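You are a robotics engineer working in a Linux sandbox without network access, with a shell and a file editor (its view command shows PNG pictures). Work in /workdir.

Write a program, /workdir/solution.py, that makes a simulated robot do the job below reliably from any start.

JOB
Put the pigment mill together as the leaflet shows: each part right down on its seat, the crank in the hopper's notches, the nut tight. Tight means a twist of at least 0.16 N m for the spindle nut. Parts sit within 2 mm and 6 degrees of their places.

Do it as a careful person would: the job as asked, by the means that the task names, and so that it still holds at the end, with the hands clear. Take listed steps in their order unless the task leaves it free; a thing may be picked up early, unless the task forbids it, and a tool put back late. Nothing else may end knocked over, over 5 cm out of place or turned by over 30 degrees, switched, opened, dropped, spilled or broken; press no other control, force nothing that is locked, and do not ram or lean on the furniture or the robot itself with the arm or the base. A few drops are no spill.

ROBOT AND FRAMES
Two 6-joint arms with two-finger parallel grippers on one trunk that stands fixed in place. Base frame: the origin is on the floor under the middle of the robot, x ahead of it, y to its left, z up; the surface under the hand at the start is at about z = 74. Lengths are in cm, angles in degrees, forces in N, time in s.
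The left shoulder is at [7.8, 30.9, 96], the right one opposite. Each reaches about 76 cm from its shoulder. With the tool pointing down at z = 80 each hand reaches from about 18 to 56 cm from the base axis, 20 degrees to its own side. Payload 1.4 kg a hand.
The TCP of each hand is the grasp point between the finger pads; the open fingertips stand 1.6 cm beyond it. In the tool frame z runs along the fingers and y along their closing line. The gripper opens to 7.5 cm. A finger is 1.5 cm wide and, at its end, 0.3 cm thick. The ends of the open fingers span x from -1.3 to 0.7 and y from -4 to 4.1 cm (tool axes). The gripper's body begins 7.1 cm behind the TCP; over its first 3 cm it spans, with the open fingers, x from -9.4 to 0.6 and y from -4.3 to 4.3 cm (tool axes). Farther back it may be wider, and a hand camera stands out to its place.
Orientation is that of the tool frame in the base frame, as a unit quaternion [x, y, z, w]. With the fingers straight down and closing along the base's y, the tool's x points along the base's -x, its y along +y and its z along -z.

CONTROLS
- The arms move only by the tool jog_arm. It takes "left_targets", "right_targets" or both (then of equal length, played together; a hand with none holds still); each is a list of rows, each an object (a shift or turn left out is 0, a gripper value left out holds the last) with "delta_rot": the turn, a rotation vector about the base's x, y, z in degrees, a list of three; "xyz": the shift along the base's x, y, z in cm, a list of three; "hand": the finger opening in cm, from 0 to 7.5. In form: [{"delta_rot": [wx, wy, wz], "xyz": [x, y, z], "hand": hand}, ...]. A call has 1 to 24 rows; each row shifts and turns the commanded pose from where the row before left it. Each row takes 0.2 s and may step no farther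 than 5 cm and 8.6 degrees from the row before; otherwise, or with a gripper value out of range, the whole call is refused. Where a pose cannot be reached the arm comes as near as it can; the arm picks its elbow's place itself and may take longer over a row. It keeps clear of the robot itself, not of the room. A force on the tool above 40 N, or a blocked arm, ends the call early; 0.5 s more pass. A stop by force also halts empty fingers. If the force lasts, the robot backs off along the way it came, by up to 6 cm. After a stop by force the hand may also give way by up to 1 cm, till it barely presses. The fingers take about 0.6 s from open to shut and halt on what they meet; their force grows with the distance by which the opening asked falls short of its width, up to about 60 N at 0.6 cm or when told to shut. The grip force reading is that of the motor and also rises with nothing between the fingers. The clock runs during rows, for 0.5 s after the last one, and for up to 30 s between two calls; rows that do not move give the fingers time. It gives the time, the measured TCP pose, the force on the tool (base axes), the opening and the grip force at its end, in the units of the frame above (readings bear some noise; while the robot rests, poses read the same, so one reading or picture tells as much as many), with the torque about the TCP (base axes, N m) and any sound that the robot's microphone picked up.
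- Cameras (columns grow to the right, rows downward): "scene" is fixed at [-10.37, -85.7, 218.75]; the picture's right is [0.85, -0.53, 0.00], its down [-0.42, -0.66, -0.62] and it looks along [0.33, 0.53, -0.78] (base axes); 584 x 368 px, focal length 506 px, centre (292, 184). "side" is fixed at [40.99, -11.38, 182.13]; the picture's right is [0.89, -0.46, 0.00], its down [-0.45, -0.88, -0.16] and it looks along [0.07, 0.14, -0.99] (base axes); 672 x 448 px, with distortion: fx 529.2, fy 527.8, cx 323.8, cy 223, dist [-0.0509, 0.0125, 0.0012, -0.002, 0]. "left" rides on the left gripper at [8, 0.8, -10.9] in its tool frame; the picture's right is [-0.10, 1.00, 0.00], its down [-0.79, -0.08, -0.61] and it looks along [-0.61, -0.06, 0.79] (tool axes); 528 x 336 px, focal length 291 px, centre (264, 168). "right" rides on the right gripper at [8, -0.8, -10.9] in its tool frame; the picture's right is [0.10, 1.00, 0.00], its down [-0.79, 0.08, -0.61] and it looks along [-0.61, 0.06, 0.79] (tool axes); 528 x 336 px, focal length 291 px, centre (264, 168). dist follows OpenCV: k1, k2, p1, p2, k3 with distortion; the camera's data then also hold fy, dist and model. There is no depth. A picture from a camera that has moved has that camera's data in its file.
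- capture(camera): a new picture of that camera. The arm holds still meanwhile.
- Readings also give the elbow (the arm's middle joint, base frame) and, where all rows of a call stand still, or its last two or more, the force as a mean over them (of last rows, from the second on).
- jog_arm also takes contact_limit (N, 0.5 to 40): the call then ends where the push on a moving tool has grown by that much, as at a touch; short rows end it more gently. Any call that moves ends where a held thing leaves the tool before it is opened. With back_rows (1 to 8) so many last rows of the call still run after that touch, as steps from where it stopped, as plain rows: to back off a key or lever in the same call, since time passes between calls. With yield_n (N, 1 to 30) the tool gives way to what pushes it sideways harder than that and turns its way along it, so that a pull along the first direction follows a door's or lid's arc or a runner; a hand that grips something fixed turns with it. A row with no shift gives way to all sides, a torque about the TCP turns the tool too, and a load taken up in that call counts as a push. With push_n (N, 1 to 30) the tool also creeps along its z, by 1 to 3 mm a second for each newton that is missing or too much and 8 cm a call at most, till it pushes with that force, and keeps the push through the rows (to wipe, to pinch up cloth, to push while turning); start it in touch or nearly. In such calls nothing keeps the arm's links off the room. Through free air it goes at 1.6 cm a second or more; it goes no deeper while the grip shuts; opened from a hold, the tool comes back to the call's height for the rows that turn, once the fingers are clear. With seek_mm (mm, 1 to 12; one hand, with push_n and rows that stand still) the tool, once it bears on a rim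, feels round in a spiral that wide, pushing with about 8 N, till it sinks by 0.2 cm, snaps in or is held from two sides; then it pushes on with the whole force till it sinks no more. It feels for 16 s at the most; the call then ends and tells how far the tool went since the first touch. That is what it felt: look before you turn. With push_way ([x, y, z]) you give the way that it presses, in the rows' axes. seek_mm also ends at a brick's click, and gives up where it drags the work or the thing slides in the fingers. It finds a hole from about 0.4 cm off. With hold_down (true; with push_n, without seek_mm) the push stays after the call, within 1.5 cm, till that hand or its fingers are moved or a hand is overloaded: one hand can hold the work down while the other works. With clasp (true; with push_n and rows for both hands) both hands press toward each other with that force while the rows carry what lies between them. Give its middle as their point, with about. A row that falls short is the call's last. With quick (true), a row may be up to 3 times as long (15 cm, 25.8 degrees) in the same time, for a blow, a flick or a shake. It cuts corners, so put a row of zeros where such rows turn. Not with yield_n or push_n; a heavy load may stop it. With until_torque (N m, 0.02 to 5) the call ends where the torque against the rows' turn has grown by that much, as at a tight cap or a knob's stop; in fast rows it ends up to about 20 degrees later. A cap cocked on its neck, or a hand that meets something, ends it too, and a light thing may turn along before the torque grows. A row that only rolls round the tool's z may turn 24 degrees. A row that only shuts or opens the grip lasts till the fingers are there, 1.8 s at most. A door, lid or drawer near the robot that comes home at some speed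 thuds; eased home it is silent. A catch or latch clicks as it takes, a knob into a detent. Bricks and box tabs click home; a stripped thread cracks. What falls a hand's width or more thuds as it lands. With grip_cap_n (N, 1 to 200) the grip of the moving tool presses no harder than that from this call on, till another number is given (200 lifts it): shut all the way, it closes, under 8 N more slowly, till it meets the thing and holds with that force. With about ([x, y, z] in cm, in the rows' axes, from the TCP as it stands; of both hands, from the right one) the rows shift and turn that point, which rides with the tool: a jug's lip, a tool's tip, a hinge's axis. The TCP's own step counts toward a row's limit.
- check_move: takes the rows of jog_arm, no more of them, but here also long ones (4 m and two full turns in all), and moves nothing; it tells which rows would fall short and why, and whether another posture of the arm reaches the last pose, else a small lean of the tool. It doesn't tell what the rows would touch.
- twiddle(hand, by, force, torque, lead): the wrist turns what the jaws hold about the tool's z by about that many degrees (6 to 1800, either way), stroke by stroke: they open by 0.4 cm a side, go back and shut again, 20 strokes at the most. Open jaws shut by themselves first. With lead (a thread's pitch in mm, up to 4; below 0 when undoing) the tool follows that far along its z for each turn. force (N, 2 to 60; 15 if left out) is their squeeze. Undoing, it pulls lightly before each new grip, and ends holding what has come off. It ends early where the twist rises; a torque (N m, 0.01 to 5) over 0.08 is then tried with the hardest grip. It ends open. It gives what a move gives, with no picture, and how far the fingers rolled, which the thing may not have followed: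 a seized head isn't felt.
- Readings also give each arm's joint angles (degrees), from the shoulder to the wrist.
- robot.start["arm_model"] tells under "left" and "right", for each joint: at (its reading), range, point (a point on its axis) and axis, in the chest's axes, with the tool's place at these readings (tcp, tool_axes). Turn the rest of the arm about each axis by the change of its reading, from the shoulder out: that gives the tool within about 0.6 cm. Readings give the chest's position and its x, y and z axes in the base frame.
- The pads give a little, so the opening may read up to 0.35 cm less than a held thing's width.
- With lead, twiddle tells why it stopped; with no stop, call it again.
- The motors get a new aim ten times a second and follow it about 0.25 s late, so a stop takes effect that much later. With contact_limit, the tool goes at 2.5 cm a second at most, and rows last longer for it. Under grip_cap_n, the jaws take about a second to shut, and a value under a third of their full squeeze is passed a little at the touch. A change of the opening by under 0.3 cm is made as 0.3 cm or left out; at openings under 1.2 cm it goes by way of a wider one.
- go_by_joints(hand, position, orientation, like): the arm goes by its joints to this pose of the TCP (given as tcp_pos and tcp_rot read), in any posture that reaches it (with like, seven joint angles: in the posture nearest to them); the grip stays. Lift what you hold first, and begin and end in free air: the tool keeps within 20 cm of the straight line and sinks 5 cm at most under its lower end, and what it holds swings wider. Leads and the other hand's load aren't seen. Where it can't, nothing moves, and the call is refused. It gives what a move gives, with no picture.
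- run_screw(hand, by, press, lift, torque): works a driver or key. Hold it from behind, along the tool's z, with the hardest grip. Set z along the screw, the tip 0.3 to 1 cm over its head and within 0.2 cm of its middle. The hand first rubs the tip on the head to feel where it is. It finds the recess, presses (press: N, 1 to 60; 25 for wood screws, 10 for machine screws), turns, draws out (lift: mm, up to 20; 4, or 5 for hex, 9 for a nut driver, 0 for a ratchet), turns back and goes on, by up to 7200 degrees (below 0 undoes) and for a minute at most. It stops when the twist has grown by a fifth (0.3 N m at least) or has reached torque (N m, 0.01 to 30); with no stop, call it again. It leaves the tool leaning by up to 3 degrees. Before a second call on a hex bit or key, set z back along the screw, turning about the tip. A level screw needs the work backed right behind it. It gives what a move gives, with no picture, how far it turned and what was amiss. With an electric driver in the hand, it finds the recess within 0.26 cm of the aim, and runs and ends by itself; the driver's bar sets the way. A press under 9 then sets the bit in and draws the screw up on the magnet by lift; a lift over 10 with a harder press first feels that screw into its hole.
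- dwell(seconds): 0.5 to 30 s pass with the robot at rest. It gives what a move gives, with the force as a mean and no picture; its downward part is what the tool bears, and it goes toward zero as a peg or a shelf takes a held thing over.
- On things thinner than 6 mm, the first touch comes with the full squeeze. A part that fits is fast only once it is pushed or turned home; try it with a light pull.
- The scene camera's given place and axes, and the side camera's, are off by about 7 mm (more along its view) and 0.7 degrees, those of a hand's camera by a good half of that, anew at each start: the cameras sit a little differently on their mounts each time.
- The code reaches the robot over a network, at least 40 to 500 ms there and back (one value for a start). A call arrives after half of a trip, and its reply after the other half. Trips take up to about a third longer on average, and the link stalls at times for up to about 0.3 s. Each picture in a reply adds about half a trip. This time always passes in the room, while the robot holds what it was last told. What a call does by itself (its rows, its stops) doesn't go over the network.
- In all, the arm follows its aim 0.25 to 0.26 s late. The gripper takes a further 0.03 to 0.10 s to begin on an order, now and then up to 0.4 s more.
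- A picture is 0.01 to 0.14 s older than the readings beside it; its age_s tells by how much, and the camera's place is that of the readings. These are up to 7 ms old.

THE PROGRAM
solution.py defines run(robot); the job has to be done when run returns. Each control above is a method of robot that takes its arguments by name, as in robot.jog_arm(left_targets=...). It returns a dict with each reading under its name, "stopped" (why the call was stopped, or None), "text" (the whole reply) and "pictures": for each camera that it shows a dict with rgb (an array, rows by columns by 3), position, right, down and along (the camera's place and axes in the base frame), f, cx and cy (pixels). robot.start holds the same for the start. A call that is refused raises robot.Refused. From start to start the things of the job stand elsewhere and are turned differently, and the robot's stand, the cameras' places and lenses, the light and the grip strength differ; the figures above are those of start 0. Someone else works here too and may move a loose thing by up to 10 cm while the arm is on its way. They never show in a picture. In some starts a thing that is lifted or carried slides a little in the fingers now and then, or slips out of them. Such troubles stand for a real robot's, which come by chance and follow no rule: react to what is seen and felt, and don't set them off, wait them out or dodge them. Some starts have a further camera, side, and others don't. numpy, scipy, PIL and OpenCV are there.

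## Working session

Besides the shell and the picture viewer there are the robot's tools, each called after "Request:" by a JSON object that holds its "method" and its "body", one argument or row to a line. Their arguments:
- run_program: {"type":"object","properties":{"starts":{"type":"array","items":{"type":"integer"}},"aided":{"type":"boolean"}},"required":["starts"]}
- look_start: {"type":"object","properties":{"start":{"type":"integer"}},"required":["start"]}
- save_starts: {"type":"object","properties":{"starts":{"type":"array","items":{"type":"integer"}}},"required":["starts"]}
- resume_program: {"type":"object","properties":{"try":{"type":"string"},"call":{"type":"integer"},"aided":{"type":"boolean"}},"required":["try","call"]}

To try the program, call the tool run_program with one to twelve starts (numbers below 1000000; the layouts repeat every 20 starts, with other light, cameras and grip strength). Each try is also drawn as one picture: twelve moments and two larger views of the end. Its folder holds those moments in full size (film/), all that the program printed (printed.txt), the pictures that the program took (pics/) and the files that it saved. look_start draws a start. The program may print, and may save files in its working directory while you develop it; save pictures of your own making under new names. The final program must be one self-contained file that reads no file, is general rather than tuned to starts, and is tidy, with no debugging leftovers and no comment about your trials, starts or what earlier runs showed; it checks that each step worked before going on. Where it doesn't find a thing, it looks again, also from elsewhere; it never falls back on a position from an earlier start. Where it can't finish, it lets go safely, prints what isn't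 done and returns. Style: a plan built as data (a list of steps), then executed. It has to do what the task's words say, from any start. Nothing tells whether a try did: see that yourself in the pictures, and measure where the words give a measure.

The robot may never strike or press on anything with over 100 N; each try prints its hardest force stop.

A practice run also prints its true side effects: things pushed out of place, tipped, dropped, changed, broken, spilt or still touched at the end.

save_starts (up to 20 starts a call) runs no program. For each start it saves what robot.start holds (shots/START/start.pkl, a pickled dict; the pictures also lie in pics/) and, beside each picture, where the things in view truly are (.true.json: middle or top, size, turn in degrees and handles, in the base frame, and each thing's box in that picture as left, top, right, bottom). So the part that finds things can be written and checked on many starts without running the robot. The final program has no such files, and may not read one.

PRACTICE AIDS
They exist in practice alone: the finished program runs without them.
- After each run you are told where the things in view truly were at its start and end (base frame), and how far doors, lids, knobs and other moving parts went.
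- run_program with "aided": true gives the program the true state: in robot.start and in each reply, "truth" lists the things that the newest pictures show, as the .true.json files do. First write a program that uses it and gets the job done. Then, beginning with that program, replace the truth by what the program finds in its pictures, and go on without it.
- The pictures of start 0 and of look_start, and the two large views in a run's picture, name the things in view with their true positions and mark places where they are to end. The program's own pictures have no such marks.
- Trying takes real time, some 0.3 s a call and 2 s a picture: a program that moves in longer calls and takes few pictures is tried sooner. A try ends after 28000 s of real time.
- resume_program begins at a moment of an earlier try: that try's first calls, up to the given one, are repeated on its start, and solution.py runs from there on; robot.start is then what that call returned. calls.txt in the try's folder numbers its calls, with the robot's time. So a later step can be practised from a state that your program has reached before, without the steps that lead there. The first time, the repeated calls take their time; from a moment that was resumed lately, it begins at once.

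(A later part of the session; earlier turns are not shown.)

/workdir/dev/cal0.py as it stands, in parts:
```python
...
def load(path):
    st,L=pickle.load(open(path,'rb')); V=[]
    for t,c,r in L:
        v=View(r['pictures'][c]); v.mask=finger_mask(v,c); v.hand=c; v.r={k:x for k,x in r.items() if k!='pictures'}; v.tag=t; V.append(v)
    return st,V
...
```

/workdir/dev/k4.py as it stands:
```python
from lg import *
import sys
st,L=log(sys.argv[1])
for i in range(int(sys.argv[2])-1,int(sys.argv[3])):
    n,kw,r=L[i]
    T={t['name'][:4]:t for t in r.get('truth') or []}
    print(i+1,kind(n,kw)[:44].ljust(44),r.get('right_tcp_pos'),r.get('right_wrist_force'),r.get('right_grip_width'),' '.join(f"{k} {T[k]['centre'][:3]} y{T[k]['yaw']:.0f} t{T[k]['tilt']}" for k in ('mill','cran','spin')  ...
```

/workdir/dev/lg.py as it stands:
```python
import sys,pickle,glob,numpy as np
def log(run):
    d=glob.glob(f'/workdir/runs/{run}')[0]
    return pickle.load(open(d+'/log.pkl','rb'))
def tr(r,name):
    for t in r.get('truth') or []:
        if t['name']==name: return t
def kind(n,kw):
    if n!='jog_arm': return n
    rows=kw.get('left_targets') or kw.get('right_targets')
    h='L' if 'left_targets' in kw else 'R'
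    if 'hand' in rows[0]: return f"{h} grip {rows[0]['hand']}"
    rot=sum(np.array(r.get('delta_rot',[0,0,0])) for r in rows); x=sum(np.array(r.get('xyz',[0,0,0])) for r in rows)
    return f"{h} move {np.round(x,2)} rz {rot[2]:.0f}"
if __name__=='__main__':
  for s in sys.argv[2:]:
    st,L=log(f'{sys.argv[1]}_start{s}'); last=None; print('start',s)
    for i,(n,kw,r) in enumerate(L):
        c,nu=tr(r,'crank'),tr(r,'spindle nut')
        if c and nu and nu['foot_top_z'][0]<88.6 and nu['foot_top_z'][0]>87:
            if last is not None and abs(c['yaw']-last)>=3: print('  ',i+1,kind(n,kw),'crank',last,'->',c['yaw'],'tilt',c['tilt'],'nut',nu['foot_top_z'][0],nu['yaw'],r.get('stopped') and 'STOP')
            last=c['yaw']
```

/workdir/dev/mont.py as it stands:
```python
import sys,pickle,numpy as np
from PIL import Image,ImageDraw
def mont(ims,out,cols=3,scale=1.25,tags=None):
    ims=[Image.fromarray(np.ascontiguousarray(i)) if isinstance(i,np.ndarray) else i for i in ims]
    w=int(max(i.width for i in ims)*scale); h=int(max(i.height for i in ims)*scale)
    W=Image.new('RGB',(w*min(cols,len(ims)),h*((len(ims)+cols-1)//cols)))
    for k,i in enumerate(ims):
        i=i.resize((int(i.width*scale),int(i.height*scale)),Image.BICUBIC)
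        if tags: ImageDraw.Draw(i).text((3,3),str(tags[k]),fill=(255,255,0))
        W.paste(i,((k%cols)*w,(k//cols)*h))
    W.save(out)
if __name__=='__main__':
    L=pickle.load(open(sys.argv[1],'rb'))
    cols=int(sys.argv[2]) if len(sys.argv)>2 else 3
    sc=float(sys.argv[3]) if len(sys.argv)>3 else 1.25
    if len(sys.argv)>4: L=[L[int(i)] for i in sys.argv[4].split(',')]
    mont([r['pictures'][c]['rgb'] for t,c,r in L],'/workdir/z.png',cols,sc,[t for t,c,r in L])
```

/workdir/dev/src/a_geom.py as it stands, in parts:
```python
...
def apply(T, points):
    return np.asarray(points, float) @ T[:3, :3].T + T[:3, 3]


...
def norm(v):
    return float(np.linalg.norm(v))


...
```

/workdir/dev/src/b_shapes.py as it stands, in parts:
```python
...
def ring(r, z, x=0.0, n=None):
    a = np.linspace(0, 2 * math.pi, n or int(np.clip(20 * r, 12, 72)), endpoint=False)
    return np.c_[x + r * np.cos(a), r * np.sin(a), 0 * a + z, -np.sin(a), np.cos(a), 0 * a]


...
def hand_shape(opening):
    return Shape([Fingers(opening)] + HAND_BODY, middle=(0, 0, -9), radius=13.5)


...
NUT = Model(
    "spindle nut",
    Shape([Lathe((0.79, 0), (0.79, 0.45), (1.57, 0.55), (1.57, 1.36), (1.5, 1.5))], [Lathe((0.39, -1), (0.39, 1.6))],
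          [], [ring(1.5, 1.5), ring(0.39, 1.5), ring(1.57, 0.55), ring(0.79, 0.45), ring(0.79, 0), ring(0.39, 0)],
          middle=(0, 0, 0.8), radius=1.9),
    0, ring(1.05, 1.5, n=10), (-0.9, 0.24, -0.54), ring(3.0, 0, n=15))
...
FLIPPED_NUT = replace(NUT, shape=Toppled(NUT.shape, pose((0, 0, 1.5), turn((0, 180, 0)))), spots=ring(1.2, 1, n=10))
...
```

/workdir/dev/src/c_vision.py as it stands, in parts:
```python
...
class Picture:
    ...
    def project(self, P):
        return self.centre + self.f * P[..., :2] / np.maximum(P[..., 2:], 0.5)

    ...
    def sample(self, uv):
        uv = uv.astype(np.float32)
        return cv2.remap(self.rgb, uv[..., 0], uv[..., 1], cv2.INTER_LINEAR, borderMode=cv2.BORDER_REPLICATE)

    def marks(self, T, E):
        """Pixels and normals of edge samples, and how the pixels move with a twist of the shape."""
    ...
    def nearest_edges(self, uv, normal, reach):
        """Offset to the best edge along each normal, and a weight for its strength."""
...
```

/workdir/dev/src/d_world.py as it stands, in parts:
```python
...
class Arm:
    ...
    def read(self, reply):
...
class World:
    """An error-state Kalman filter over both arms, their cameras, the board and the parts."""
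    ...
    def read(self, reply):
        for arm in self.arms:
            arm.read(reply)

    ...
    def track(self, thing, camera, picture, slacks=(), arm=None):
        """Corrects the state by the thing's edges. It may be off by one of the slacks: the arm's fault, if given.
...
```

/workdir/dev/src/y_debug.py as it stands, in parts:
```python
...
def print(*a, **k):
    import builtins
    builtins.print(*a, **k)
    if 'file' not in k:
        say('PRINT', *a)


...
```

```bash
cd /workdir/runs; for s in 73 74 75 76 77 78 79 80; do echo == $s; grep -E "DROPPED|S:spin|STOPPED|PRINT" 031_start$s/dbg.txt | sed -e 's/mill [^S]*S:/S:/' | cut -c1-130 | tail -n +3; done
```

```text
== 73
[  50   79.9] DROPPED TRUE [51.0, -33.2, 76.0] yaw 160.0 tilt 180 foot 75.3
[  55   89.7] 9 right look S:spin 0.54 M1@[ 50.8 -32.5  74.8] y-105 t0
[  90  140.3] DROPPED TRUE [50.9, -36.0, 76.0] yaw -91.0 tilt 0 foot 75.3
[  95  150.0] 15 right look S:spin 0.69 M0@[ 50.7 -35.3  74.9] y153 t0
[ 126  195.8] DROPPED TRUE [52.5, -28.9, 76.0] yaw 171.0 tilt 0 foot 75.3
[ 131  205.6] 21 right look S:spin 0.69 M0@[ 52.2 -28.2  75. ] y55 t0
[ 161  251.1] DROPPED TRUE [45.6, -28.1, 74.7] yaw 65.0 tilt 0 foot 74.0
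[ 166  260.7] 27 right look S:spin 0.00
[ 170  265.7] 28 right look S:spin 0.67
[ 174  273.9] 29 right look S:spin 0.64 M0@[ 45.2 -27.5  73.7] y-53 t0
[ 207  322.9] DROPPED TRUE [51.2, -33.3, 76.0] yaw 11.0 tilt 180 foot 75.3
[ 207  322.9] PRINT The mill is put together.
== 74
[  50   71.2] DROPPED TRUE [52.1, -27.5, 76.0] yaw 178.0 tilt 0 foot 75.3
[  55   80.0] 9 right look S:spin 0.69 M0@[ 51.8 -28.   74.9] y-106 t0
[  85  118.8] DROPPED TRUE [51.1, -34.5, 76.0] yaw -99.0 tilt 180 foot 75.3
[  90  127.7] 15 right look S:spin 0.56 M1@[ 50.7 -35.1  74.9] y146 t0
[ 127  172.5] DROPPED TRUE [50.9, -32.7, 76.0] yaw 169.0 tilt 0 foot 75.3
[ 132  181.8] 21 right look S:spin 0.69 M0@[ 50.4 -33.3  74.9] y50 t0
[ 146  197.4] 24 right look runn 0.58 cran 0.52 spin 0.21/0.54! S:spin 0.52
[ 152  206.4] 25 right look S:spin 0.65 M0@[ 55.  -28.7  74.9] y50 t0
[ 182  244.8] DROPPED TRUE [51.1, -32.3, 76.0] yaw -90.0 tilt 180 foot 75.3
[ 182  244.8] PRINT The mill is put together.
== 75
[  55   76.7] DROPPED TRUE [50.2, -33.4, 76.0] yaw 166.0 tilt 180 foot 75.3
[  60   85.5] 9 right look S:spin 0.58 M1@[ 51.2 -32.1  74.9] y-105 t0
[  91  124.8] DROPPED TRUE [50.0, -36.3, 76.0] yaw -93.0 tilt 0 foot 75.3
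[  96  133.8] 15 right look S:spin 0.73 M0@[ 51.  -35.1  74.9] y149 t0
[ 127  172.2] DROPPED TRUE [51.4, -29.2, 76.0] yaw 178.0 tilt 0 foot 75.3
[ 132  181.1] 21 right look S:spin 0.75 M0@[ 52. -28.  75.] y47 t0
[ 164  220.5] DROPPED TRUE [43.4, -32.6, 74.7] yaw -104.0 tilt 180 foot 74.0
[ 169  229.4] 27 right look S:spin 0.38
[ 173  234.6] 28 right look S:spin 0.00
[ 177  239.3] 29 right look S:spin 0.60 M1@[ 43.9 -31.6  73.8] y-60 t0
[ 192  257.7]    STOPPED stopped in row 3 (right hand): the force on the tool passed its limit at 40 N (the reading
[ 192  257.7] PRINT Trouble with the spindle nut: the right hand was stopped: stopped in row 3 (right hand): the force on the tool
[ 197  263.6] 33 right look S:spin 0.00
[ 201  267.8] 34 right look S:spin 0.00
[ 205  272.6] 35 right look S:spin 0.65 M1@[ 43.8 -31.6  73.9] y-59 t0
[ 233  309.9] DROPPED TRUE [50.2, -34.3, 76.0] yaw 173.0 tilt 0 foot 75.3
[ 233  309.9] PRINT The mill is put together.
== 76
[  12   25.8] 2 left look S:spin 0.19
[  15   28.9] 3 right look S:spin 0.67 M0@[ 52.7 -28.7  75.8] y0 t0
[  53   76.2]    STOPPED stopped in row 11 (right hand): the force on the tool passed its limit at 40 N (the readin
[  53   76.2] PRINT Trouble with the spindle nut: the right hand was stopped: stopped in row 11 (right hand): the force on the too
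[  72  105.1] 11 right look S:spin 0.74 M0@[ 53.3 -28.5  75.2] y-0 t0
[  99  141.2]    STOPPED stopped in row 11 (right hand): the force on the tool passed its limit at 40 N (the readin
[  99  141.2] PRINT Trouble with the spindle nut: the right hand was stopped: stopped in row 11 (right hand): the force on the too
[ 120  171.9] 17 right look S:spin 0.74 M0@[ 54.  -28.6  75.1] y-2 t0
[ 152  212.9] DROPPED TRUE [51.9, -30.8, 76.0] yaw 92.0 tilt 0 foot 75.3
[ 157  221.8] 23 right look S:spin 0.77 M0@[ 53.3 -30.2  75. ] y-117 t0
[ 181  246.6] 28 left look Y:S:spin 0.62 M0@[ 55.5 -24.1  75. ] y-117 t0
[ 220  293.8] DROPPED TRUE [42.0, -33.1, 74.7] yaw -11.0 tilt 180 foot 74.0
[ 225  302.7] 35 right look S:spin 0.60
[ 229  308.3] 36 right look S:spin 0.00
[ 233  313.4] 37 right look S:spin 0.62 M1@[ 43.6 -32.6  73.5] y126 t0
[ 268  358.9] DROPPED TRUE [48.3, -33.9, 76.0] yaw 80.0 tilt 0 foot 75.3
[ 268  358.9] PRINT The mill is put together.
== 77
[  47   67.7] DROPPED TRUE [50.3, -32.4, 76.0] yaw 172.0 tilt 180 foot 75.3
[  52   76.5] 9 right look S:spin 0.63 M1@[ 50.4 -33.7  75.2] y-109 t0
[  85  115.3] DROPPED TRUE [50.8, -34.2, 76.0] yaw -74.0 tilt 0 foot 75.3
[  90  124.1] 15 right look S:spin 0.74 M0@[ 50.9 -35.5  75.3] y153 t0
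[ 123  163.9] DROPPED TRUE [51.8, -27.3, 76.0] yaw 170.0 tilt 0 foot 75.3
[ 128  172.6] 21 right look S:spin 0.77 M0@[ 52.2 -28.6  75.2] y53 t0
[ 160  211.3] DROPPED TRUE [43.3, -31.0, 74.7] yaw -97.0 tilt 180 foot 74.0
[ 165  220.1] 27 right look S:spin 0.61
[ 169  225.2] 28 right look S:spin 0.38
[ 173  229.9] 29 right look S:spin 0.63 M1@[ 43.6 -32.2  73.8] y-55 t0
[ 210  273.5] DROPPED TRUE [49.8, -32.6, 76.0] yaw 176.0 tilt 0 foot 75.3
[ 210  273.5] PRINT The mill is put together.
== 78
[  12   25.2] 2 left look S:spin 0.00
[  15   28.0] 3 right look S:spin 0.71 M0@[ 51.7 -29.5  75.1] y-0 t0
[  55   77.7] DROPPED TRUE [49.9, -28.9, 76.0] yaw -138.0 tilt 0 foot 75.3
[  60   86.5] 11 right look S:spin 0.73 M0@[ 50.1 -29.2  75.1] y-111 t0
[  97  131.5] DROPPED TRUE [51.6, -30.5, 76.0] yaw 119.0 tilt 0 foot 75.3
[ 102  140.7] 17 right look S:spin 0.74 M0@[ 51.8 -30.6  75.1] y143 t0
[ 130  177.4] DROPPED TRUE [51.7, -28.8, 76.0] yaw 6.0 tilt 0 foot 75.3
[ 135  186.4] 23 right look S:spin 0.74 M0@[ 51.8 -28.9  75. ] y45 t0
[ 164  223.6] DROPPED TRUE [43.4, -32.1, 74.7] yaw 65.0 tilt 180 foot 74.0
[ 169  232.4] 29 right look S:spin 0.00
[ 173  236.4] 30 right look S:spin 0.00
[ 177  241.4] 31 right look S:spin 0.58 M0@[ 43.4 -32.   73.6] y-62 t0
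[ 198  265.0]    STOPPED stopped in row 1 (right hand): the force on the tool passed its limit at 42 N (the reading
[ 198  265.0] PRINT Trouble with the spindle nut: the right hand was stopped: stopped in row 1 (right hand): the force on the tool
[ 203  271.0] 36 right look S:spin 0.50
[ 207  276.6] 37 right look S:spin 0.00
[ 211  281.4] 38 right look S:spin 0.61 M0@[ 43.8 -32.2  73.1] y-65 t2
[ 229  302.9]    STOPPED stopped in row 1 (right hand): the force on the tool passed its limit at 48 N (the reading
[ 229  302.9] PRINT Trouble with the spindle nut: the right hand was stopped: stopped in row 1 (right hand): the force on the tool
[ 234  308.7] 42 right look S:spin 0.00
[ 238  312.8] 43 right look S:spin 0.51
[ 242  317.7] 44 right look S:spin 0.55
[ 246  324.9] 45 left look S:spin 0.38
[ 250  331.4] 46 right look S:spin 0.00
[ 253  335.0] 47 left look S:spin 0.34
[ 256  341.1] 48 right look S:spin 0.53
[ 259  345.6] 49 left look S:spin 0.41
[ 262  349.4] 50 right look S:spin 0.55
[ 266  354.3] 51 left look S:spin 0.33
[ 270  361.0] 52 right look S:spin 0.46
[ 274  367.1] 53 left look beds 0.76 copp 0.66 S:spin 0.37
[ 278  372.6] 54 right look runn 0.74 cran 0.81 S:spin 0.00
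[ 282  378.0] 55 left look S:spin 0.35
[ 285  384.4] 56 right look S:spin 0.00
[ 285  384.4] PRINT Trouble with the spindle nut: cannot find the spindle nut.
[ 288  388.2] 57 right look S:spin 0.30
[ 292  392.3] 58 right look S:spin 0.00
[ 296  397.2] 59 right look S:spin 0.60 M0@[ 44.  -31.7  73. ] y-65 t2
[ 318  422.8]    STOPPED stopped in row 1 (right hand): the force on the tool passed its limit at 51 N (the reading
[ 318  422.8] PRINT Trouble with the spindle nut: the right hand was stopped: stopped in row 1 (right hand): the force on the tool
[ 323  428.6] 63 right look S:spin 0.00
[ 327  432.6] 64 right look S:spin 0.00
[ 331  437.4] 65 right look S:spin 0.64 M1@[ 44.  -31.7  73.5] y-64 t0
[ 347  456.7]    STOPPED stopped in row 2 (right hand): the force on the tool passed its limit at 43 N (the reading
[ 347  456.7] PRINT Trouble with the spindle nut: the right hand was stopped: stopped in row 2 (right hand): the force on the tool
[ 352  462.7] 69 right look S:spin 0.52
[ 356  469.2] 70 right look S:spin 0.00
[ 360  474.1] 71 right look S:spin 0.63 M1@[ 44.  -31.7  73.5] y-64 t0
[ 398  519.5] DROPPED TRUE [49.9, -33.6, 76.0] yaw 2.0 tilt 0 foot 75.3
[ 398  519.5] PRINT The mill is put together.
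== 79
[  53   92.8] DROPPED TRUE [51.5, -33.0, 76.0] yaw 172.0 tilt 180 foot 75.3
[  58  103.0] 9 right look S:spin 0.60 M1@[ 51.  -33.4  75.4] y-104 t0
[  90  155.3] DROPPED TRUE [51.3, -35.2, 76.0] yaw -102.0 tilt 0 foot 75.3
[  95  165.7] 15 right look S:spin 0.74 M0@[ 50.7 -35.5  75.4] y154 t0
[ 122  206.0]    STOPPED stopped in row 4 (right hand): the held thing left the tool; the commanded pose is now the
[ 122  206.0] PRINT Trouble with the spindle nut: the right hand was stopped: stopped in row 4 (right hand): the held thing left t
[ 129  215.2] 21 right look S:spin 0.75 M0@[ 53.5 -32.1  75.4] y157 t0
[ 161  266.8] DROPPED TRUE [52.9, -27.8, 76.0] yaw 136.0 tilt 0 foot 75.3
[ 166  277.2] 27 right look S:spin 0.76 M0@[ 52.2 -28.2  75.4] y54 t0
[ 199  331.8] DROPPED TRUE [45.9, -27.1, 74.7] yaw 28.0 tilt 0 foot 74.0
[ 204  342.1] 33 right look S:spin 0.00
[ 208  347.6] 34 right look S:spin 0.00
[ 212  353.9] 35 right look S:spin 0.75 M0@[ 45.2 -27.4  74.1] y-49 t0
[ 246  410.4] DROPPED TRUE [53.3, -28.6, 76.0] yaw -108.0 tilt 0 foot 75.3
[ 246  410.4] PRINT The mill is put together.
== 80
[  52   77.8] DROPPED TRUE [50.1, -33.2, 76.0] yaw 166.0 tilt 180 foot 75.3
[  57   86.9] 9 right look S:spin 0.56 M1@[ 50.8 -32.9  75. ] y-107 t0
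[  58   86.9] 10 left look Y:S:spin 0.36
[  89  130.4] DROPPED TRUE [49.8, -36.2, 76.0] yaw -97.0 tilt 0 foot 75.3
[  94  139.7] 15 right look S:spin 0.66 M0@[ 50.5 -35.9  75. ] y152 t0
[ 128  183.0] DROPPED TRUE [50.0, -32.8, 76.0] yaw 158.0 tilt 180 foot 75.3
[ 133  192.2] 21 right look S:spin 0.59 M1@[ 50.5 -32.4  75. ] y56 t0
[ 173  242.0] DROPPED TRUE [43.1, -32.4, 74.7] yaw -88.0 tilt 0 foot 74.0
[ 178  251.1] 27 right look S:spin 0.32
[ 182  255.5] 28 right look S:spin 0.00
[ 186  260.6] 29 right look S:spin 0.42
[ 190  267.9] 30 left look S:spin 0.26
[ 194  274.2] 31 right look S:spin 0.00
[ 197  278.0] 32 left look S:spin 0.32
[ 200  283.9] 33 right look S:spin 0.44
[ 203  288.3] 34 left look S:spin 0.31
[ 206  292.1] 35 right look S:spin 0.71 M0@[ 43.6 -32.1  73.8] y-45 t2
[ 242  340.9] DROPPED TRUE [49.9, -33.2, 76.0] yaw 156.0 tilt 180 foot 75.3
[ 242  340.9] PRINT The mill is put together.
```

```bash
cd /workdir/dev; python3 k4.py 031_start75 178 194 | cut -c1-170; python3 k4.py 031_start78 183 199 | cut -c1-170;  python3 k4.py 031_start78 336 348 | cut -c1-170; python3 k4.py 031_start76 50 54 | cut -c1-170; python3 - <<'E'
from lg import *
import glob
F=[]
for d in sorted(glob.glob('/workdir/runs/02[03]*/log.pkl')):
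    st,L=pickle.load(open(d,'rb'))
    f=np.array([[np.linalg.norm(r[h+'_wrist_force']) for h in('left','right')] for n,kw,r in L if 'left_wrist_force' in r]).max(1)
    print(d[14:28],np.percentile(f,[50,90,97,99,100]).round(1))
E
```

```text
178 capture                                      None None None mill [54.4, -2.0, 82.3] y-90 t0 cran [59.8, -29.0, 78.1] y-90 t0 spin [43.4, -32.6, 74.7] y-104 t180
179 R grip 5.55                                  [33.16, -25.31, 95.97] [-3.4, -1.1, -1.5] 5.59 mill [54.4, -2.0, 82.3] y-90 t0 cran [59.8, -29.0, 78.1] y-90 t0 spin [43.
180 R move [ 8.72 -6.95 -1.85] rz 23             [41.41, -32.41, 94.21] [-3.1, 0.9, -2.3] 5.59 mill [54.4, -2.0, 82.3] y-90 t0 cran [59.8, -29.0, 78.1] y-90 t0 spin [43.4
181 R move [-2.500e-01 -1.000e-02 -1.309e+01] rz [41.26, -32.31, 81.12] [-0.1, -0.3, 2.1] 5.59 mill [54.4, -2.0, 82.3] y-90 t0 cran [59.8, -29.0, 78.1] y-90 t0 spin [43.4
182 R move [0 0 0] rz 0                          [41.49, -32.3, 81.13] [-0.1, 0.4, 1.9] 5.59 mill [54.4, -2.0, 82.3] y-90 t0 cran [59.8, -29.0, 78.1] y-90 t0 spin [43.4, 
183 R move [0 0 0] rz 0                          [41.48, -32.3, 81.13] [-1.5, -0.1, 2.0] 5.59 mill [54.4, -2.0, 82.3] y-90 t0 cran [59.8, -29.0, 78.1] y-90 t0 spin [43.4,
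184 capture                                      None None None mill [54.4, -2.0, 82.3] y-90 t0 cran [59.8, -29.0, 78.1] y-90 t0 spin [43.4, -32.6, 74.7] y-104 t180
185 R move [ 1.14 -0.31 -3.57] rz -2             [41.93, -32.53, 77.07] [-1.0, 0.6, 2.5] 5.59 mill [54.4, -2.0, 82.3] y-90 t0 cran [59.8, -29.0, 78.1] y-90 t0 spin [43.4,
186 R move [0.77 0.09 0.54] rz -1                [43.16, -32.52, 77.93] [-1.3, -1.2, 0.0] 5.59 mill [54.4, -2.0, 82.3] y-90 t0 cran [59.8, -29.0, 78.1] y-90 t0 spin [43.4
187 R move [-0.24  0.08 -0.13] rz 0              [43.37, -32.61, 78.13] [0.0, -0.4, -2.0] 5.59 mill [54.4, -2.0, 82.3] y-90 t0 cran [59.8, -29.0, 78.1] y-90 t0 spin [43.4
188 R move [-0.93  0.18 -0.66] rz 0              [42.46, -32.45, 77.5] [0.7, 0.3, -2.8] 5.59 mill [54.4, -2.0, 82.3] y-90 t0 cran [59.8, -29.0, 78.1] y-90 t0 spin [43.4, 
189 R move [ 0.24 -0.02  0.12] rz 1              [42.62, -32.34, 77.53] [-1.2, -0.3, -1.1] 5.59 mill [54.4, -2.0, 82.3] y-90 t0 cran [59.8, -29.0, 78.1] y-90 t0 spin [43.
190 R move [0 0 0] rz 0                          [42.65, -32.29, 77.54] [-1.6, -0.9, 0.0] 5.59 mill [54.4, -2.0, 82.3] y-90 t0 cran [59.8, -29.0, 78.1] y-90 t0 spin [43.4
191 capture                                      None None None mill [54.4, -2.0, 82.3] y-90 t0 cran [59.8, -29.0, 78.1] y-90 t0 spin [43.4, -32.6, 74.7] y-104 t180
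192 R move [-0.13  0.03 -1.89] rz -1             [41.93, -32.47, 75.59] [-4.4, 1.8, 0.5] 5.58 mill [54.4, -2.0, 82.3] y-90 t0 cran [59.8, -29.0, 78.1] y-90 t0 spin [43.4,
193 R move [-0.05  0.   18.61] rz -0             [42.42, -32.55, 94.33] [-0.3, 0.9, -2.5] 5.59 mill [54.4, -2.0, 82.3] y-90 t0 cran [59.8, -29.0, 78.1] y-90 t0 spin [43.4
194 R move [-7.92  0.52  1.59] rz 0              [34.54, -31.78, 95.71] [-2.8, -0.9, -1.8] 5.59 mill [54.4, -2.0, 82.3] y-90 t0 cran [59.8, -29.0, 78.1] y-90 t0 spin [43.
183 R move [0 0 0] rz 0                          [41.26, -31.69, 80.97] [0.4, -0.4, 0.7] 5.56 mill [54.4, -2.0, 82.3] y-90 t0 cran [59.8, -29.0, 78.1] y-90 t0 spin [43.4,
184 capture                                      None None None mill [54.4, -2.0, 82.3] y-90 t0 cran [59.8, -29.0, 78.1] y-90 t0 spin [43.4, -32.1, 74.7] y65 t180
185 R move [ 1.72 -0.04 -4.55] rz -2             [42.85, -31.87, 76.4] [0.2, -0.4, 3.0] 5.56 mill [54.4, -2.0, 82.3] y-90 t0 cran [59.8, -29.0, 78.1] y-90 t0 spin [43.4, 
186 R move [0 0 0] rz 0                          [43.0, -31.86, 76.5] [0.2, 1.6, 1.9] 5.56 mill [54.4, -2.0, 82.3] y-90 t0 cran [59.8, -29.0, 78.1] y-90 t0 spin [43.4, -3
187 R move [0 0 0] rz 0                          [43.0, -31.86, 76.5] [0.6, 0.1, 3.3] 5.56 mill [54.4, -2.0, 82.3] y-90 t0 cran [59.8, -29.0, 78.1] y-90 t0 spin [43.4, -3
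188 capture                                      None None None mill [54.4, -2.0, 82.3] y-90 t0 cran [59.8, -29.0, 78.1] y-90 t0 spin [43.4, -32.1, 74.7] y65 t180
189 R move [ 0.27 -0.26 -1.52] rz -1             [43.19, -32.02, 74.93] [-1.8, -0.3, 1.1] 5.56 mill [54.4, -2.0, 82.3] y-90 t0 cran [59.8, -29.0, 78.1] y-90 t0 spin [43.4
190 R move [-0.61  0.04 -0.38] rz -0             [42.97, -31.89, 74.83] [-0.3, -0.8, 1.1] 5.56 mill [54.4, -2.0, 82.3] y-90 t0 cran [59.8, -29.0, 78.1] y-90 t0 spin [43.4
191 R move [0 0 0] rz 0                          [42.95, -31.92, 74.82] [0.4, -1.1, 1.4] 5.56 mill [54.4, -2.0, 82.3] y-90 t0 cran [59.8, -29.0, 78.1] y-90 t0 spin [43.4,
192 capture                                      None None None mill [54.4, -2.0, 82.3] y-90 t0 cran [59.8, -29.0, 78.1] y-90 t0 spin [43.4, -32.1, 74.7] y65 t180
193 R move [ 0.13 -0.04 -0.18] rz 1              [42.94, -32.03, 74.64] [-9.9, 2.5, 12.2] 5.55 mill [54.4, -2.0, 82.3] y-90 t0 cran [59.8, -29.0, 78.1] y-90 t0 spin [43.4
194 R move [-0.    0.13 -0.15] rz 1              [42.97, -32.06, 74.6] [-19.4, 3.0, 23.2] 5.55 mill [54.4, -2.0, 82.3] y-90 t0 cran [59.8, -29.0, 78.1] y-90 t0 spin [43.4
195 R move [-0.05  0.16 -0.03] rz 1              [43.0, -32.07, 74.64] [-22.2, 4.9, 22.6] 5.55 mill [54.4, -2.0, 82.3] y-90 t0 cran [59.8, -29.0, 78.1] y-90 t0 spin [43.4
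196 R move [-0.13  0.17 -0.07] rz 0              [42.96, -32.07, 74.57] [-20.7, 5.8, 27.2] 5.53 mill [54.4, -2.0, 82.3] y-90 t0 cran [59.8, -29.0, 78.1] y-90 t0 spin [43.
197 R move [-0.12  0.17 -0.12] rz 0              [42.94, -32.04, 74.56] [-19.7, 4.1, 25.4] 5.54 mill [54.4, -2.0, 82.3] y-90 t0 cran [59.8, -29.0, 78.1] y-90 t0 spin [43.
198 R move [ 0.12  0.19 -0.01] rz -0             [42.92, -32.07, 74.67] [-9.5, 2.5, 12.4] 5.54 mill [54.4, -2.0, 82.3] y-90 t0 cran [59.8, -29.0, 78.1] y-90 t0 spin [43.4
199 R move [-1.300e-01  1.000e-02  1.924e+01] rz [43.24, -32.43, 94.14] [0.5, -0.4, -1.8] 5.56 mill [54.4, -2.0, 82.3] y-90 t0 cran [59.8, -29.0, 78.1] y-90 t0 spin [43.4
336 R move [0 0 0] rz 0                          [41.36, -31.95, 80.7] [0.3, 0.2, 1.1] 5.56 mill [54.4, -2.0, 82.3] y-90 t0 cran [59.8, -29.0, 78.1] y-90 t0 spin [43.4, -
337 R move [0 0 0] rz 0                          [41.36, -31.95, 80.69] [0.1, -0.4, 1.6] 5.56 mill [54.4, -2.0, 82.3] y-90 t0 cran [59.8, -29.0, 78.1] y-90 t0 spin [43.4,
338 capture                                      None None None mill [54.4, -2.0, 82.3] y-90 t0 cran [59.8, -29.0, 78.1] y-90 t0 spin [43.4, -32.1, 74.7] y65 t180
339 R move [ 1.31 -0.17 -3.9 ] rz -2             [42.05, -32.24, 76.14] [1.3, 0.2, 2.2] 5.56 mill [54.4, -2.0, 82.3] y-90 t0 cran [59.8, -29.0, 78.1] y-90 t0 spin [43.4, 
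340 R move [0.98 0.15 0.96] rz -1                [43.42, -32.19, 77.21] [0.5, -0.7, 0.4] 5.56 mill [54.4, -2.0, 82.3] y-90 t0 cran [59.8, -29.0, 78.1] y-90 t0 spin [43.4,
341 R move [-0.24  0.15 -0.21] rz -0             [43.6, -32.02, 77.33] [-0.5, -0.4, -1.3] 5.56 mill [54.4, -2.0, 82.3] y-90 t0 cran [59.8, -29.0, 78.1] y-90 t0 spin [43.4
342 R move [-0.71 -0.05 -0.49] rz 0              [43.0, -31.87, 76.93] [0.2, -0.2, -3.5] 5.56 mill [54.4, -2.0, 82.3] y-90 t0 cran [59.8, -29.0, 78.1] y-90 t0 spin [43.4,
343 R move [0 0 0] rz 0                          [42.84, -31.83, 76.83] [-1.5, -0.8, -3.0] 5.56 mill [54.4, -2.0, 82.3] y-90 t0 cran [59.8, -29.0, 78.1] y-90 t0 spin [43.
344 R move [0 0 0] rz 0                          [42.85, -31.83, 76.83] [-0.9, 0.5, -3.0] 5.56 mill [54.4, -2.0, 82.3] y-90 t0 cran [59.8, -29.0, 78.1] y-90 t0 spin [43.4
345 capture                                      None None None mill [54.4, -2.0, 82.3] y-90 t0 cran [59.8, -29.0, 78.1] y-90 t0 spin [43.4, -32.1, 74.7] y65 t180
346 R move [-0.23 -0.01 -2.09] rz -0             [42.17, -32.05, 74.67] [-14.5, 2.5, 20.4] 5.54 mill [54.4, -2.0, 82.3] y-90 t0 cran [59.8, -29.0, 78.1] y-90 t0 spin [43.
347 R move [0.82 0.36 0.38] rz 1                 [42.18, -31.84, 74.71] [-9.7, 0.5, 12.0] 5.54 mill [54.4, -2.0, 82.3] y-90 t0 cran [59.8, -29.0, 78.1] y-90 t0 spin [43.4
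348 R move [-0.13  0.   19.08] rz 0              [42.78, -31.85, 94.19] [0.6, -1.1, -2.4] 5.56 mill [54.4, -2.0, 82.3] y-90 t0 cran [59.8, -29.0, 78.1] y-90 t0 spin [43.4
50 R move [ 0.79 -0.11  0.01] rz -1             [48.92, -31.3, 88.59] [5.6, -0.1, -0.6] 3.1 mill [54.4, -2.0, 82.3] y-90 t0 cran [59.8, -29.0, 78.1] y-90 t0 spin [48.8, -
51 R move [ 0.82 -0.12  0.29] rz 1              [49.76, -31.33, 88.74] [0.4, 0.2, -1.6] 3.1 mill [54.4, -2.0, 82.3] y-90 t0 cran [59.8, -29.0, 78.1] y-90 t0 spin [49.7, -
52 R move [-0.02 -0.43 -6.21] rz -106           [49.88, -32.05, 82.9] [2.8, -0.6, -0.1] 3.1 mill [54.4, -2.0, 82.3] y-90 t0 cran [59.8, -29.0, 78.1] y-90 t0 spin [49.7, -
53 R move [ 0.03 -0.61 -3.97] rz -5             [50.14, -32.72, 78.51] [3.1, -0.8, -1.4] 3.1 mill [54.4, -2.0, 82.3] y-90 t0 cran [59.8, -29.0, 78.1] y-90 t0 spin [49.2, 
54 R move [0 0 0] rz 0                          [50.18, -32.75, 78.47] [-1.2, 1.6, -0.1] 3.1 mill [54.4, -2.0, 82.3] y-90 t0 cran [59.8, -29.0, 78.1] y-90 t0 spin [49.3, 
020_start21/lo [ 3.9  7.1 12.  14.8 21.6]
020_start22/lo [ 3.7  7.1 11.  17.  27.6]
020_start27/lo [ 4.2  8.7 14.9 17.  23.8]
020_start30/lo [ 3.8  7.8 17.1 20.6 27.3]
020_start33/lo [ 3.7  8.  15.  24.1 28.7]
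020_start35/lo [ 3.9  7.9 15.5 23.1 28.8]
020_start37/lo [ 4.1  8.6 16.1 22.3 28. ]
020_start39/lo [ 3.4  6.7  9.1 15.5 24.9]
020_start40/lo [ 3.7  7.4 11.7 16.5 22.7]
020_start44/lo [ 3.7  6.9  8.4 12.7 19.3]
020_start53/lo [ 3.6  8.2 14.6 17.  22. ]
020_start58/lo [ 4.1  8.  12.2 14.9 26.2]
023_start113/l [ 4.6  7.2  8.8 13.8 19.3]
023_start118/l [ 4.5  7.4  8.1 11.6 17.8]
023_start120/l [ 4.7  7.3  8.1  9.2 16.8]
023_start121/l [ 4.4  7.1  8.3 10.6 24.7]
023_start123/l [ 4.4  7.5  8.5  9.5 14.7]
023_start62/lo [ 4.6  7.1 10.  14.8 27.5]
023_start63/lo [ 4.6  7.6  8.6 13.3 19.6]
023_start64/lo [ 5.   7.5  8.3  9.3 15.2]
023_start65/lo [ 4.2  7.4  8.4 10.8 19.6]
023_start66/lo [ 4.4  7.1  8.4 14.4 29.5]
023_start67/lo [ 4.1  7.1  8.3 10.9 15.3]
023_start68/lo [ 4.5  7.   7.8  9.1 21.3]
```

```bash
cd /workdir/dev; export OMP_NUM_THREADS=1 OPENBLAS_NUM_THREADS=1; cat > dl.py <<'E'
import pickle,sys,glob
src=''.join(open('/workdir/dev/src/'+f).read() for f in 'a_geom.py b_shapes.py c_vision.py d_world.py e_motion.py f_job.py g_plan.py'.split())
exec(src)
np.set_printoptions(suppress=True,precision=2,linewidth=200)
def restore(start,d):
    w=World(start)
    w.board.local=d['board']
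    for a,(e,c,q,rep,op) in zip(w.arms,d['arms']):
        a.errors,a.camera.local,a.angles,a.reported,a.opening,a.cache=e.copy(),c.copy(),q,rep,op,None; a.shape=hand_shape(op)
    for n,(T,known,parent,m) in d['parts'].items():
        p=w.parts[n]; p.local,p.known,p.parent,p.model=T.copy(),known,None if parent is None else w.members[parent],p.models[m]
    w.doubt=d['doubt'].copy()
    pic=Picture(dict(rgb=d['rgb'],f=d['f'],cx=d['centre'][0]+.5,cy=d['centre'][1]+.5))
    arm=w.arms[d['hand']=='right']
    return w,arm,pic
def tr(d,name):
    for t in d['truth'] or []:
        if t['name']==name: return t
E
cat > n1.py <<'E'
from dl import *
for f in sorted(glob.glob('/workdir/runs/031*/dump.pkl')):
    start,D=pickle.load(open(f,'rb'))
    for i,d in enumerate(D):
        t=tr(d,NUT.name)
        if d['turned']!=NUT.name or not t or t['tilt'] not in (0,180): continue
        w,arm,pic=restore(start,d); nut=w.parts[NUT.name]
        for p in w.parts.values():
            if p.known and p is not nut: w.track(p,arm.camera,pic)
        out=[]; was=nut.models.index(nut.model)
        for m in (NUT,FLIPPED_NUT):
            nut.model=m
            fit=w.fit(nut,arm.camera,pic,(0.5,0.5,0.5,2,2,0))
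            uv,n,_=pic.marks(fit.pose,ring(0.39,1.5))
            off,s=pic.nearest_edges(uv,n,1.2)
            hole=(s*np.exp(-(off/1.0)**2)).mean()
            c=lambda E: np.log(pic.sample(pic.project(apply(fit.pose,E[:,:3]))[None])[0].mean(1)+8)
            dark=c(ring(0.25,1.5)).mean()-c(ring(0.55,1.5)).mean()
            out.append((fit.score,hole,dark))
        out=np.array(out)
        print(f[18:25],i,'true',t['tilt'],'was',was,out.ravel(),out[1]-out[0])
E
python3 n1.py
```

```text
start73 5 true 0 was 0 [ 0.68  0.97 -1.63  0.4   0.07 -0.09] [-0.29 -0.9   1.53]
start73 11 true 180 was 1 [ 0.31  0.6  -1.48  0.53  0.7  -1.54] [ 0.21  0.1  -0.06]
start73 17 true 0 was 0 [ 0.65  0.99 -1.5   0.4   0.01 -0.04] [-0.25 -0.98  1.46]
start73 23 true 0 was 0 [ 0.65  0.94 -1.65  0.39  0.08 -0.04] [-0.26 -0.86  1.62]
start73 31 true 0 was 0 [ 0.7   0.93 -1.9   0.34  0.01  0.19] [-0.35 -0.92  2.09]
start74 5 true 0 was 0 [ 0.68  0.95 -1.59  0.37  0.04  0.11] [-0.31 -0.91  1.69]
start74 11 true 0 was 0 [ 0.71  0.95 -1.59  0.37  0.08  0.2 ] [-0.33 -0.87  1.79]
start74 17 true 180 was 1 [ 0.54  0.26  0.17  0.53  0.73 -1.51] [-0.01  0.46 -1.68]
start74 23 true 0 was 0 [ 0.66  0.94 -1.57  0.41  0.01  0.08] [-0.25 -0.93  1.65]
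start74 27 true 0 was 0 [ 0.72  0.96 -1.61  0.35  0.06  0.14] [-0.36 -0.9   1.76]
start75 5 true 0 was 0 [ 0.67  0.82 -1.49  0.24  0.96 -1.47] [-0.43  0.14  0.02]
start75 11 true 180 was 1 [ 0.55  0.16 -0.03  0.52  0.64 -1.48] [-0.03  0.47 -1.46]
start75 17 true 0 was 0 [ 0.64  0.86 -1.45  0.44  0.02 -0.11] [-0.2  -0.85  1.35]
start75 23 true 0 was 0 [ 0.69  0.88 -1.57  0.38  0.1  -0.07] [-0.31 -0.79  1.5 ]
start75 31 true 180 was 1 [ 0.62  0.35 -0.01  0.54  0.62 -1.81] [-0.07  0.27 -1.8 ]
start75 37 true 180 was 1 [ 0.57  0.26 -0.08  0.53  0.73 -1.9 ] [-0.04  0.46 -1.82]
start76 7 true 0 was 0 [ 0.69  0.91 -1.72  0.4   0.08 -0.03] [-0.28 -0.83  1.69]
start76 13 true 0 was 0 [ 0.7   0.89 -1.68  0.39  0.06 -0.07] [-0.31 -0.83  1.6 ]
start76 19 true 0 was 0 [ 0.69  0.87 -1.66  0.25  0.98 -1.64] [-0.44  0.11  0.02]
start76 25 true 0 was 0 [ 0.64  0.86 -1.71  0.28  0.97 -1.68] [-0.36  0.11  0.03]
start76 29 true 0 was 0 [ 0.68  0.89 -1.72  0.42  0.03  0.01] [-0.26 -0.86  1.73]
start76 31 true 0 was 0 [ 0.67  0.91 -1.7   0.41  0.13 -0.01] [-0.25 -0.78  1.69]
start76 39 true 180 was 1 [ 0.62  0.39  0.06  0.52  0.64 -1.83] [-0.09  0.25 -1.88]
start77 5 true 0 was 0 [ 0.69  0.95 -1.81  0.41  0.02 -0.02] [-0.28 -0.92  1.79]
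start77 11 true 180 was 1 [ 0.61  0.46  0.19  0.55  0.67 -1.71] [-0.06  0.21 -1.89]
start77 17 true 0 was 0 [ 0.64  0.93 -1.63  0.39  0.07  0.07] [-0.25 -0.86  1.7 ]
start77 23 true 0 was 0 [ 0.71  0.96 -1.8   0.39  0.18  0.14] [-0.32 -0.78  1.94]
start77 31 true 180 was 1 [ 0.59  0.35  0.14  0.5   0.58 -1.8 ] [-0.09  0.22 -1.94]
start78 7 true 0 was 0 [ 0.72  0.95 -1.69  0.27  0.98 -1.68] [-0.45  0.03  0.01]
start78 13 true 0 was 0 [ 0.69  0.94 -1.64  0.4   0.08  0.  ] [-0.29 -0.86  1.64]
start78 19 true 0 was 0 [ 0.68  0.93 -1.62  0.4   0.08 -0.07] [-0.28 -0.86  1.55]
start78 25 true 0 was 0 [ 0.7   0.98 -1.73  0.42  0.09 -0.01] [-0.28 -0.89  1.72]
start78 33 true 180 was 0 [ 0.58  0.26  0.12  0.57  0.69 -1.92] [-0.01  0.44 -2.04]
start78 40 true 180 was 0 [ 0.56  0.33  0.09  0.52  0.72 -1.88] [-0.04  0.38 -1.97]
start78 61 true 180 was 0 [ 0.6   0.28  0.25  0.53  0.66 -1.9 ] [-0.07  0.38 -2.15]
start78 67 true 180 was 1 [ 0.57  0.36  0.11  0.53  0.65 -1.91] [-0.04  0.29 -2.01]
start78 73 true 180 was 1 [ 0.59  0.33  0.1   0.54  0.83 -1.91] [-0.04  0.5  -2.02]
start79 5 true 0 was 0 [ 0.65  0.86 -1.51  0.3   0.94 -1.53] [-0.36  0.09 -0.02]
start79 11 true 180 was 1 [ 0.52  0.32  0.05  0.52  0.67 -1.53] [-0.01  0.35 -1.59]
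start79 17 true 0 was 0 [ 0.63  0.9  -1.43  0.41  0.06  0.01] [-0.22 -0.83  1.44]
start79 23 true 0 was 0 [ 0.64  0.94 -1.53  0.42  0.1  -0.05] [-0.22 -0.84  1.48]
start79 29 true 0 was 0 [ 0.66  0.92 -1.6   0.39  0.12 -0.08] [-0.26 -0.8   1.52]
start79 37 true 0 was 0 [ 0.68  0.99 -1.94  0.37  0.09  0.18] [-0.31 -0.89  2.12]
start80 5 true 0 was 0 [ 0.65  0.98 -1.52  0.25  0.98 -1.51] [-0.39  0.    0.01]
start80 11 true 180 was 1 [ 0.55  0.32  0.04  0.54  0.64 -1.52] [-0.01  0.31 -1.56]
start80 17 true 0 was 0 [ 0.65  0.97 -1.49  0.45  0.06 -0.01] [-0.2  -0.91  1.49]
start80 23 true 180 was 1 [ 0.5   0.35  0.03  0.52  0.69 -1.42] [ 0.02  0.34 -1.45]
start80 37 true 0 was 0 [ 0.73  0.98 -1.86  0.4   0.03 -0.03] [-0.33 -0.95  1.82]
```

```bash
cd /workdir/dev; cat mv.py; python3 mv.py 2>&1 | tail -50
```

```text
import sys,glob
from PIL import Image
from mont import mont
d=glob.glob(f'/workdir/runs/{sys.argv[1]}*')[0]; idx=[int(i) for i in sys.argv[2].split(',')]
box=[int(x) for x in sys.argv[5].split(',')] if len(sys.argv)>5 else (0,0,1056,560)
fs=[glob.glob(f'{d}/v{i:03d}_*')[0] for i in idx]
mont([Image.open(f).crop(box) for f in fs],'/workdir/z.png',int(sys.argv[3]) if len(sys.argv)>3 else 2,float(sys.argv[4]) if len(sys.argv)>4 else .8,[f.split('/')[-1] for f in fs])
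Traceback (most recent call last):
  File "/workdir/dev/mv.py", line 4, in <module>
    d=glob.glob(f'/workdir/runs/{sys.argv[1]}*')[0]; idx=[int(i) for i in sys.argv[2].split(',')]
                                 ~~~~~~~~^^^
IndexError: list index out of range
```

```bash
cd /workdir/dev; cat events.py | head -30; python3 - <<'E'
from lg import *
import glob
for d in sorted(glob.glob('/workdir/runs/0*/log.pkl')):
    try: st,L=pickle.load(open(d,'rb'))
    except Exception: continue
    last={}
    for i,(n,kw,r) in enumerate(L):
        for t in r.get('truth') or []:
            nm=t['name']
            if nm in('mill base','kit board','leaflet'): continue
            c=np.array(t['centre']); 
            if t['foot_top_z'][0]<76.0:
                if nm in last and np.linalg.norm((c-last[nm][0])[:2])>2.5 and i-last[nm][1]<=2:
                    print(d[14:27],i,nm,last[nm][0],'->',c,'tilt',t['tilt'])
                last[nm]=(c,i)
E
```

```text
"""events.py RUN... : replays a run through its own solution.py and records what was done to the filter."""
import sys, os, pickle, glob, importlib.util, tempfile, numpy as np
from replay import Fake, Done
def main(d):
    os.chdir(tempfile.mkdtemp())
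    spec = importlib.util.spec_from_file_location('sol', d + '/solution.py'); m = importlib.util.module_from_spec(spec); sys.modules['sol'] = m; spec.loader.exec_module(m)
    m.DBG['snap'] = False; m.say = lambda *a: None; m.save_state = lambda *a: None
    robot = Fake(d); out = []; depth = [0]; J = []
    def ref(x):
        if isinstance(x, m.Part): return ('part', x.name)
        if isinstance(x, m.Arm): return ('arm', x.name)
        if isinstance(x, m.Hand): return ('hand', x.name)
        if isinstance(x, m.Frame): return ('board', None)
        if isinstance(x, m.Fitting): return ('fitting', x.model.name)
        if isinstance(x, m.World): return ('world', None)
        if isinstance(x, m.Job): return ('job', None)
        if isinstance(x, list): return ('list', [ref(y) for y in x])
        if isinstance(x, dict): return ('val', {k: v for k, v in x.items() if k != 'pictures'})
        return ('val', x)
    def hook(cls, name):
        f = getattr(cls, name)
        def g(self, *a, **k):
            top = depth[0] == 0 and J
            depth[0] += 1
            if name == 'look': known = {n: p.known for n, p in self.world.parts.items()}
            try: r = f(self, *a, **k)
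            finally: depth[0] -= 1
            if top or (name == 'read' and J):
                e = dict(name=name, self=ref(self), a=[ref(x) for x in a], k={n: ref(x) for n, x in k.items()}, call=robot.i)
                if name == 'look':Traceback (most recent call last):
  File "<stdin>", line 7, in <module>
ValueError: too many values to unpack (expected 3)
```

```bash
cd /workdir/dev; python3 - <<'E'
from lg import *
import glob
for d in sorted(glob.glob('/workdir/runs/0*/log.pkl')):
    try: st,L=pickle.load(open(d,'rb'))
    except Exception: continue
    last={}
    for i,e in enumerate(L):
        r=e[2]
        if not isinstance(r,dict): continue
        for t in r.get('truth') or []:
            nm=t['name']
            if nm in('mill base','kit board','leaflet'): continue
            c=np.array(t['centre']); 
            if t['foot_top_z'][0]<76.0:
                if nm in last and np.linalg.norm((c-last[nm][0])[:2])>2.5 and i-last[nm][1]<=2:
                    print(d[14:27],i,nm,last[nm][0],'->',c,'tilt',t['tilt'])
                last[nm]=(c,i)
E
```

```text
006_start2/lo 33 bedstone [52.  15.  76.3] -> [60.  11.8 76.3] tilt 0
013_start10/l 75 runner stone [ 52.  -18.5  76.8] -> [ 54.  -16.8  76.8] tilt 0
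013_start10/l 77 runner stone [ 54.7 -16.2  76.8] -> [ 56.7 -14.5  76.8] tilt 0
013_start13/l 91 runner stone [ 52.9 -18.2  76.8] -> [ 61.6 -15.5  76.8] tilt 0
013_start14/l 131 copper hopper [53.  25.7 77. ] -> [56. 29. 77.] tilt 0
013_start16/l 14 bedstone [52.  15.  76.3] -> [56.7 13.5 76.3] tilt 0
013_start16/l 15 bedstone [56.7 13.5 76.3] -> [60.7 12.3 76.3] tilt 0
013_start18/l 148 copper hopper [52.8 25.5 77. ] -> [55.9 21.2 77. ] tilt 0
013_start19/l 9 bedstone [52.  15.  76.3] -> [56.9 12.3 76.3] tilt 0
013_start8/lo 252 spindle nut [ 51.4 -29.   76. ] -> [ 52.6 -35.   76. ] tilt 0
014_start11/l 10 bedstone [53.2 13.6 76.3] -> [57.   9.2 76.3] tilt 0
014_start13/l 10 bedstone [52.  14.9 76.3] -> [55.8  8.6 76.3] tilt 0
014_start2/lo 8 bedstone [52.  15.  76.3] -> [53.9 12.7 76.3] tilt 0
015_start22/l 235 copper hopper [53.8 24.5 77. ] -> [53.7 21.3 77. ] tilt 0
015_start22/l 236 copper hopper [53.7 21.3 77. ] -> [53.6 17.5 77. ] tilt 0
015_start27/l 10 bedstone [54.2 16.  76.3] -> [58.7 17.8 76.3] tilt 0
016_start22/l 171 copper hopper [52.8 25.5 77. ] -> [53.4 22.4 77. ] tilt 1
016_start25/l 288 spindle nut [ 51.4 -29.   76. ] -> [ 51.4 -31.7  76. ] tilt 0
016_start25/l 289 spindle nut [ 51.4 -31.7  76. ] -> [ 51.4 -36.5  76. ] tilt 0
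016_start26/l 10 bedstone [54.7 14.3 76.3] -> [57.9 13.5 76.3] tilt 0
016_start32/l 82 runner stone [ 52.  -18.5  76.8] -> [ 54.2 -16.9  76.8] tilt 0
016_start32/l 83 runner stone [ 54.2 -16.9  76.8] -> [ 56.3 -15.3  76.8] tilt 0
016_start34/l 10 bedstone [52.  15.  76.3] -> [55.8  9.9 76.3] tilt 0
016_start38/l 10 bedstone [53.3 13.  76.3] -> [56.1  8.7 76.3] tilt 0
017_start22/l 77 runner stone [ 53.5 -18.5  76.8] -> [ 58.7 -18.6  76.8] tilt 0
017_start40/l 95 runner stone [ 52.  -18.5  76.8] -> [ 55.1 -16.3  76.8] tilt 0
017_start40/l 96 runner stone [ 55.1 -16.3  76.8] -> [ 57.9 -14.3  76.8] tilt 0
017_start41/l 9 bedstone [52.7 13.7 76.3] -> [54.1 11.1 76.3] tilt 0
017_start43/l 85 runner stone [ 52.5 -18.   76.8] -> [ 55.9 -14.5  76.8] tilt 0
017_start44/l 79 runner stone [ 52.  -18.5  76.8] -> [ 54.7 -17.8  76.8] tilt 0
017_start44/l 80 runner stone [ 54.7 -17.8  76.8] -> [ 61.6 -15.9  76.8] tilt 0
017_start49/l 83 runner stone [ 52.  -18.5  76.8] -> [ 54.6 -17.9  76.8] tilt 0
017_start49/l 84 runner stone [ 54.6 -17.9  76.8] -> [ 59.7 -16.6  76.8] tilt 0
018_start45/l 100 runner stone [ 53.5 -18.5  76.8] -> [ 59.9 -18.5  76.8] tilt 0
018_start54/l 325 spindle nut [ 51.4 -29.   76. ] -> [ 56.1 -28.7  76. ] tilt 0
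018_start54/l 326 spindle nut [ 56.1 -28.7  76. ] -> [ 59.2 -28.5  76. ] tilt 0
018_start57/l 335 spindle nut [ 51.7 -28.8  76. ] -> [ 55.7 -26.4  76. ] tilt 0
018_start58/l 112 runner stone [ 52.  -18.5  76.8] -> [ 56.1 -17.5  76.8] tilt 0
018_start60/l 19 bedstone [52.  15.  76.3] -> [53.4  9.5 76.3] tilt 0
019_start45/l 221 runner stone [ 53.2 -17.8  76.8] -> [ 59.5 -13.6  76.8] tilt 0
019_start46/l 22 bedstone [52.  15.  76.3] -> [54.7  7.9 76.3] tilt 0
019_start49/l 51 bedstone [52.5 14.8 76.3] -> [57.   8.8 76.3] tilt 0
020_start27/l 98 runner stone [ 52.  -18.5  76.8] -> [ 57.6 -16.1  76.8] tilt 0
020_start27/l 99 runner stone [ 57.6 -16.1  76.8] -> [ 60.  -15.1  76.8] tilt 0
020_start40/l 19 bedstone [54.  13.5 76.3] -> [58.8  9.9 76.3] tilt 0
020_start44/l 102 runner stone [ 52.  -18.5  76.8] -> [ 54.6 -16.4  76.8] tilt 0
023_start113/ 23 bedstone [52.  15.  76.3] -> [55.  10.5 76.3] tilt 0
023_start118/ 158 copper hopper [52.8 25.5 77. ] -> [52.6 20.7 77. ] tilt 0
023_start62/l 186 copper hopper [52.8 25.5 77. ] -> [52.7 19.6 77. ] tilt 0
023_start62/l 187 copper hopper [52.7 19.6 77. ] -> [52.6 17.  77. ] tilt 0
023_start63/l 18 bedstone [52.6 13.7 76.3] -> [54.6  9.4 76.3] tilt 0
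024_start69/l 55 spindle nut [ 52.9 -29.2  76.1] -> [ 56.1 -29.7  76. ] tilt 0
031_start74/l 139 spindle nut [ 50.9 -32.7  76. ] -> [ 55.4 -28.   76. ] tilt 0
031_start76/l 164 spindle nut [ 51.9 -30.8  76. ] -> [ 54.1 -24.9  76. ] tilt 0
```

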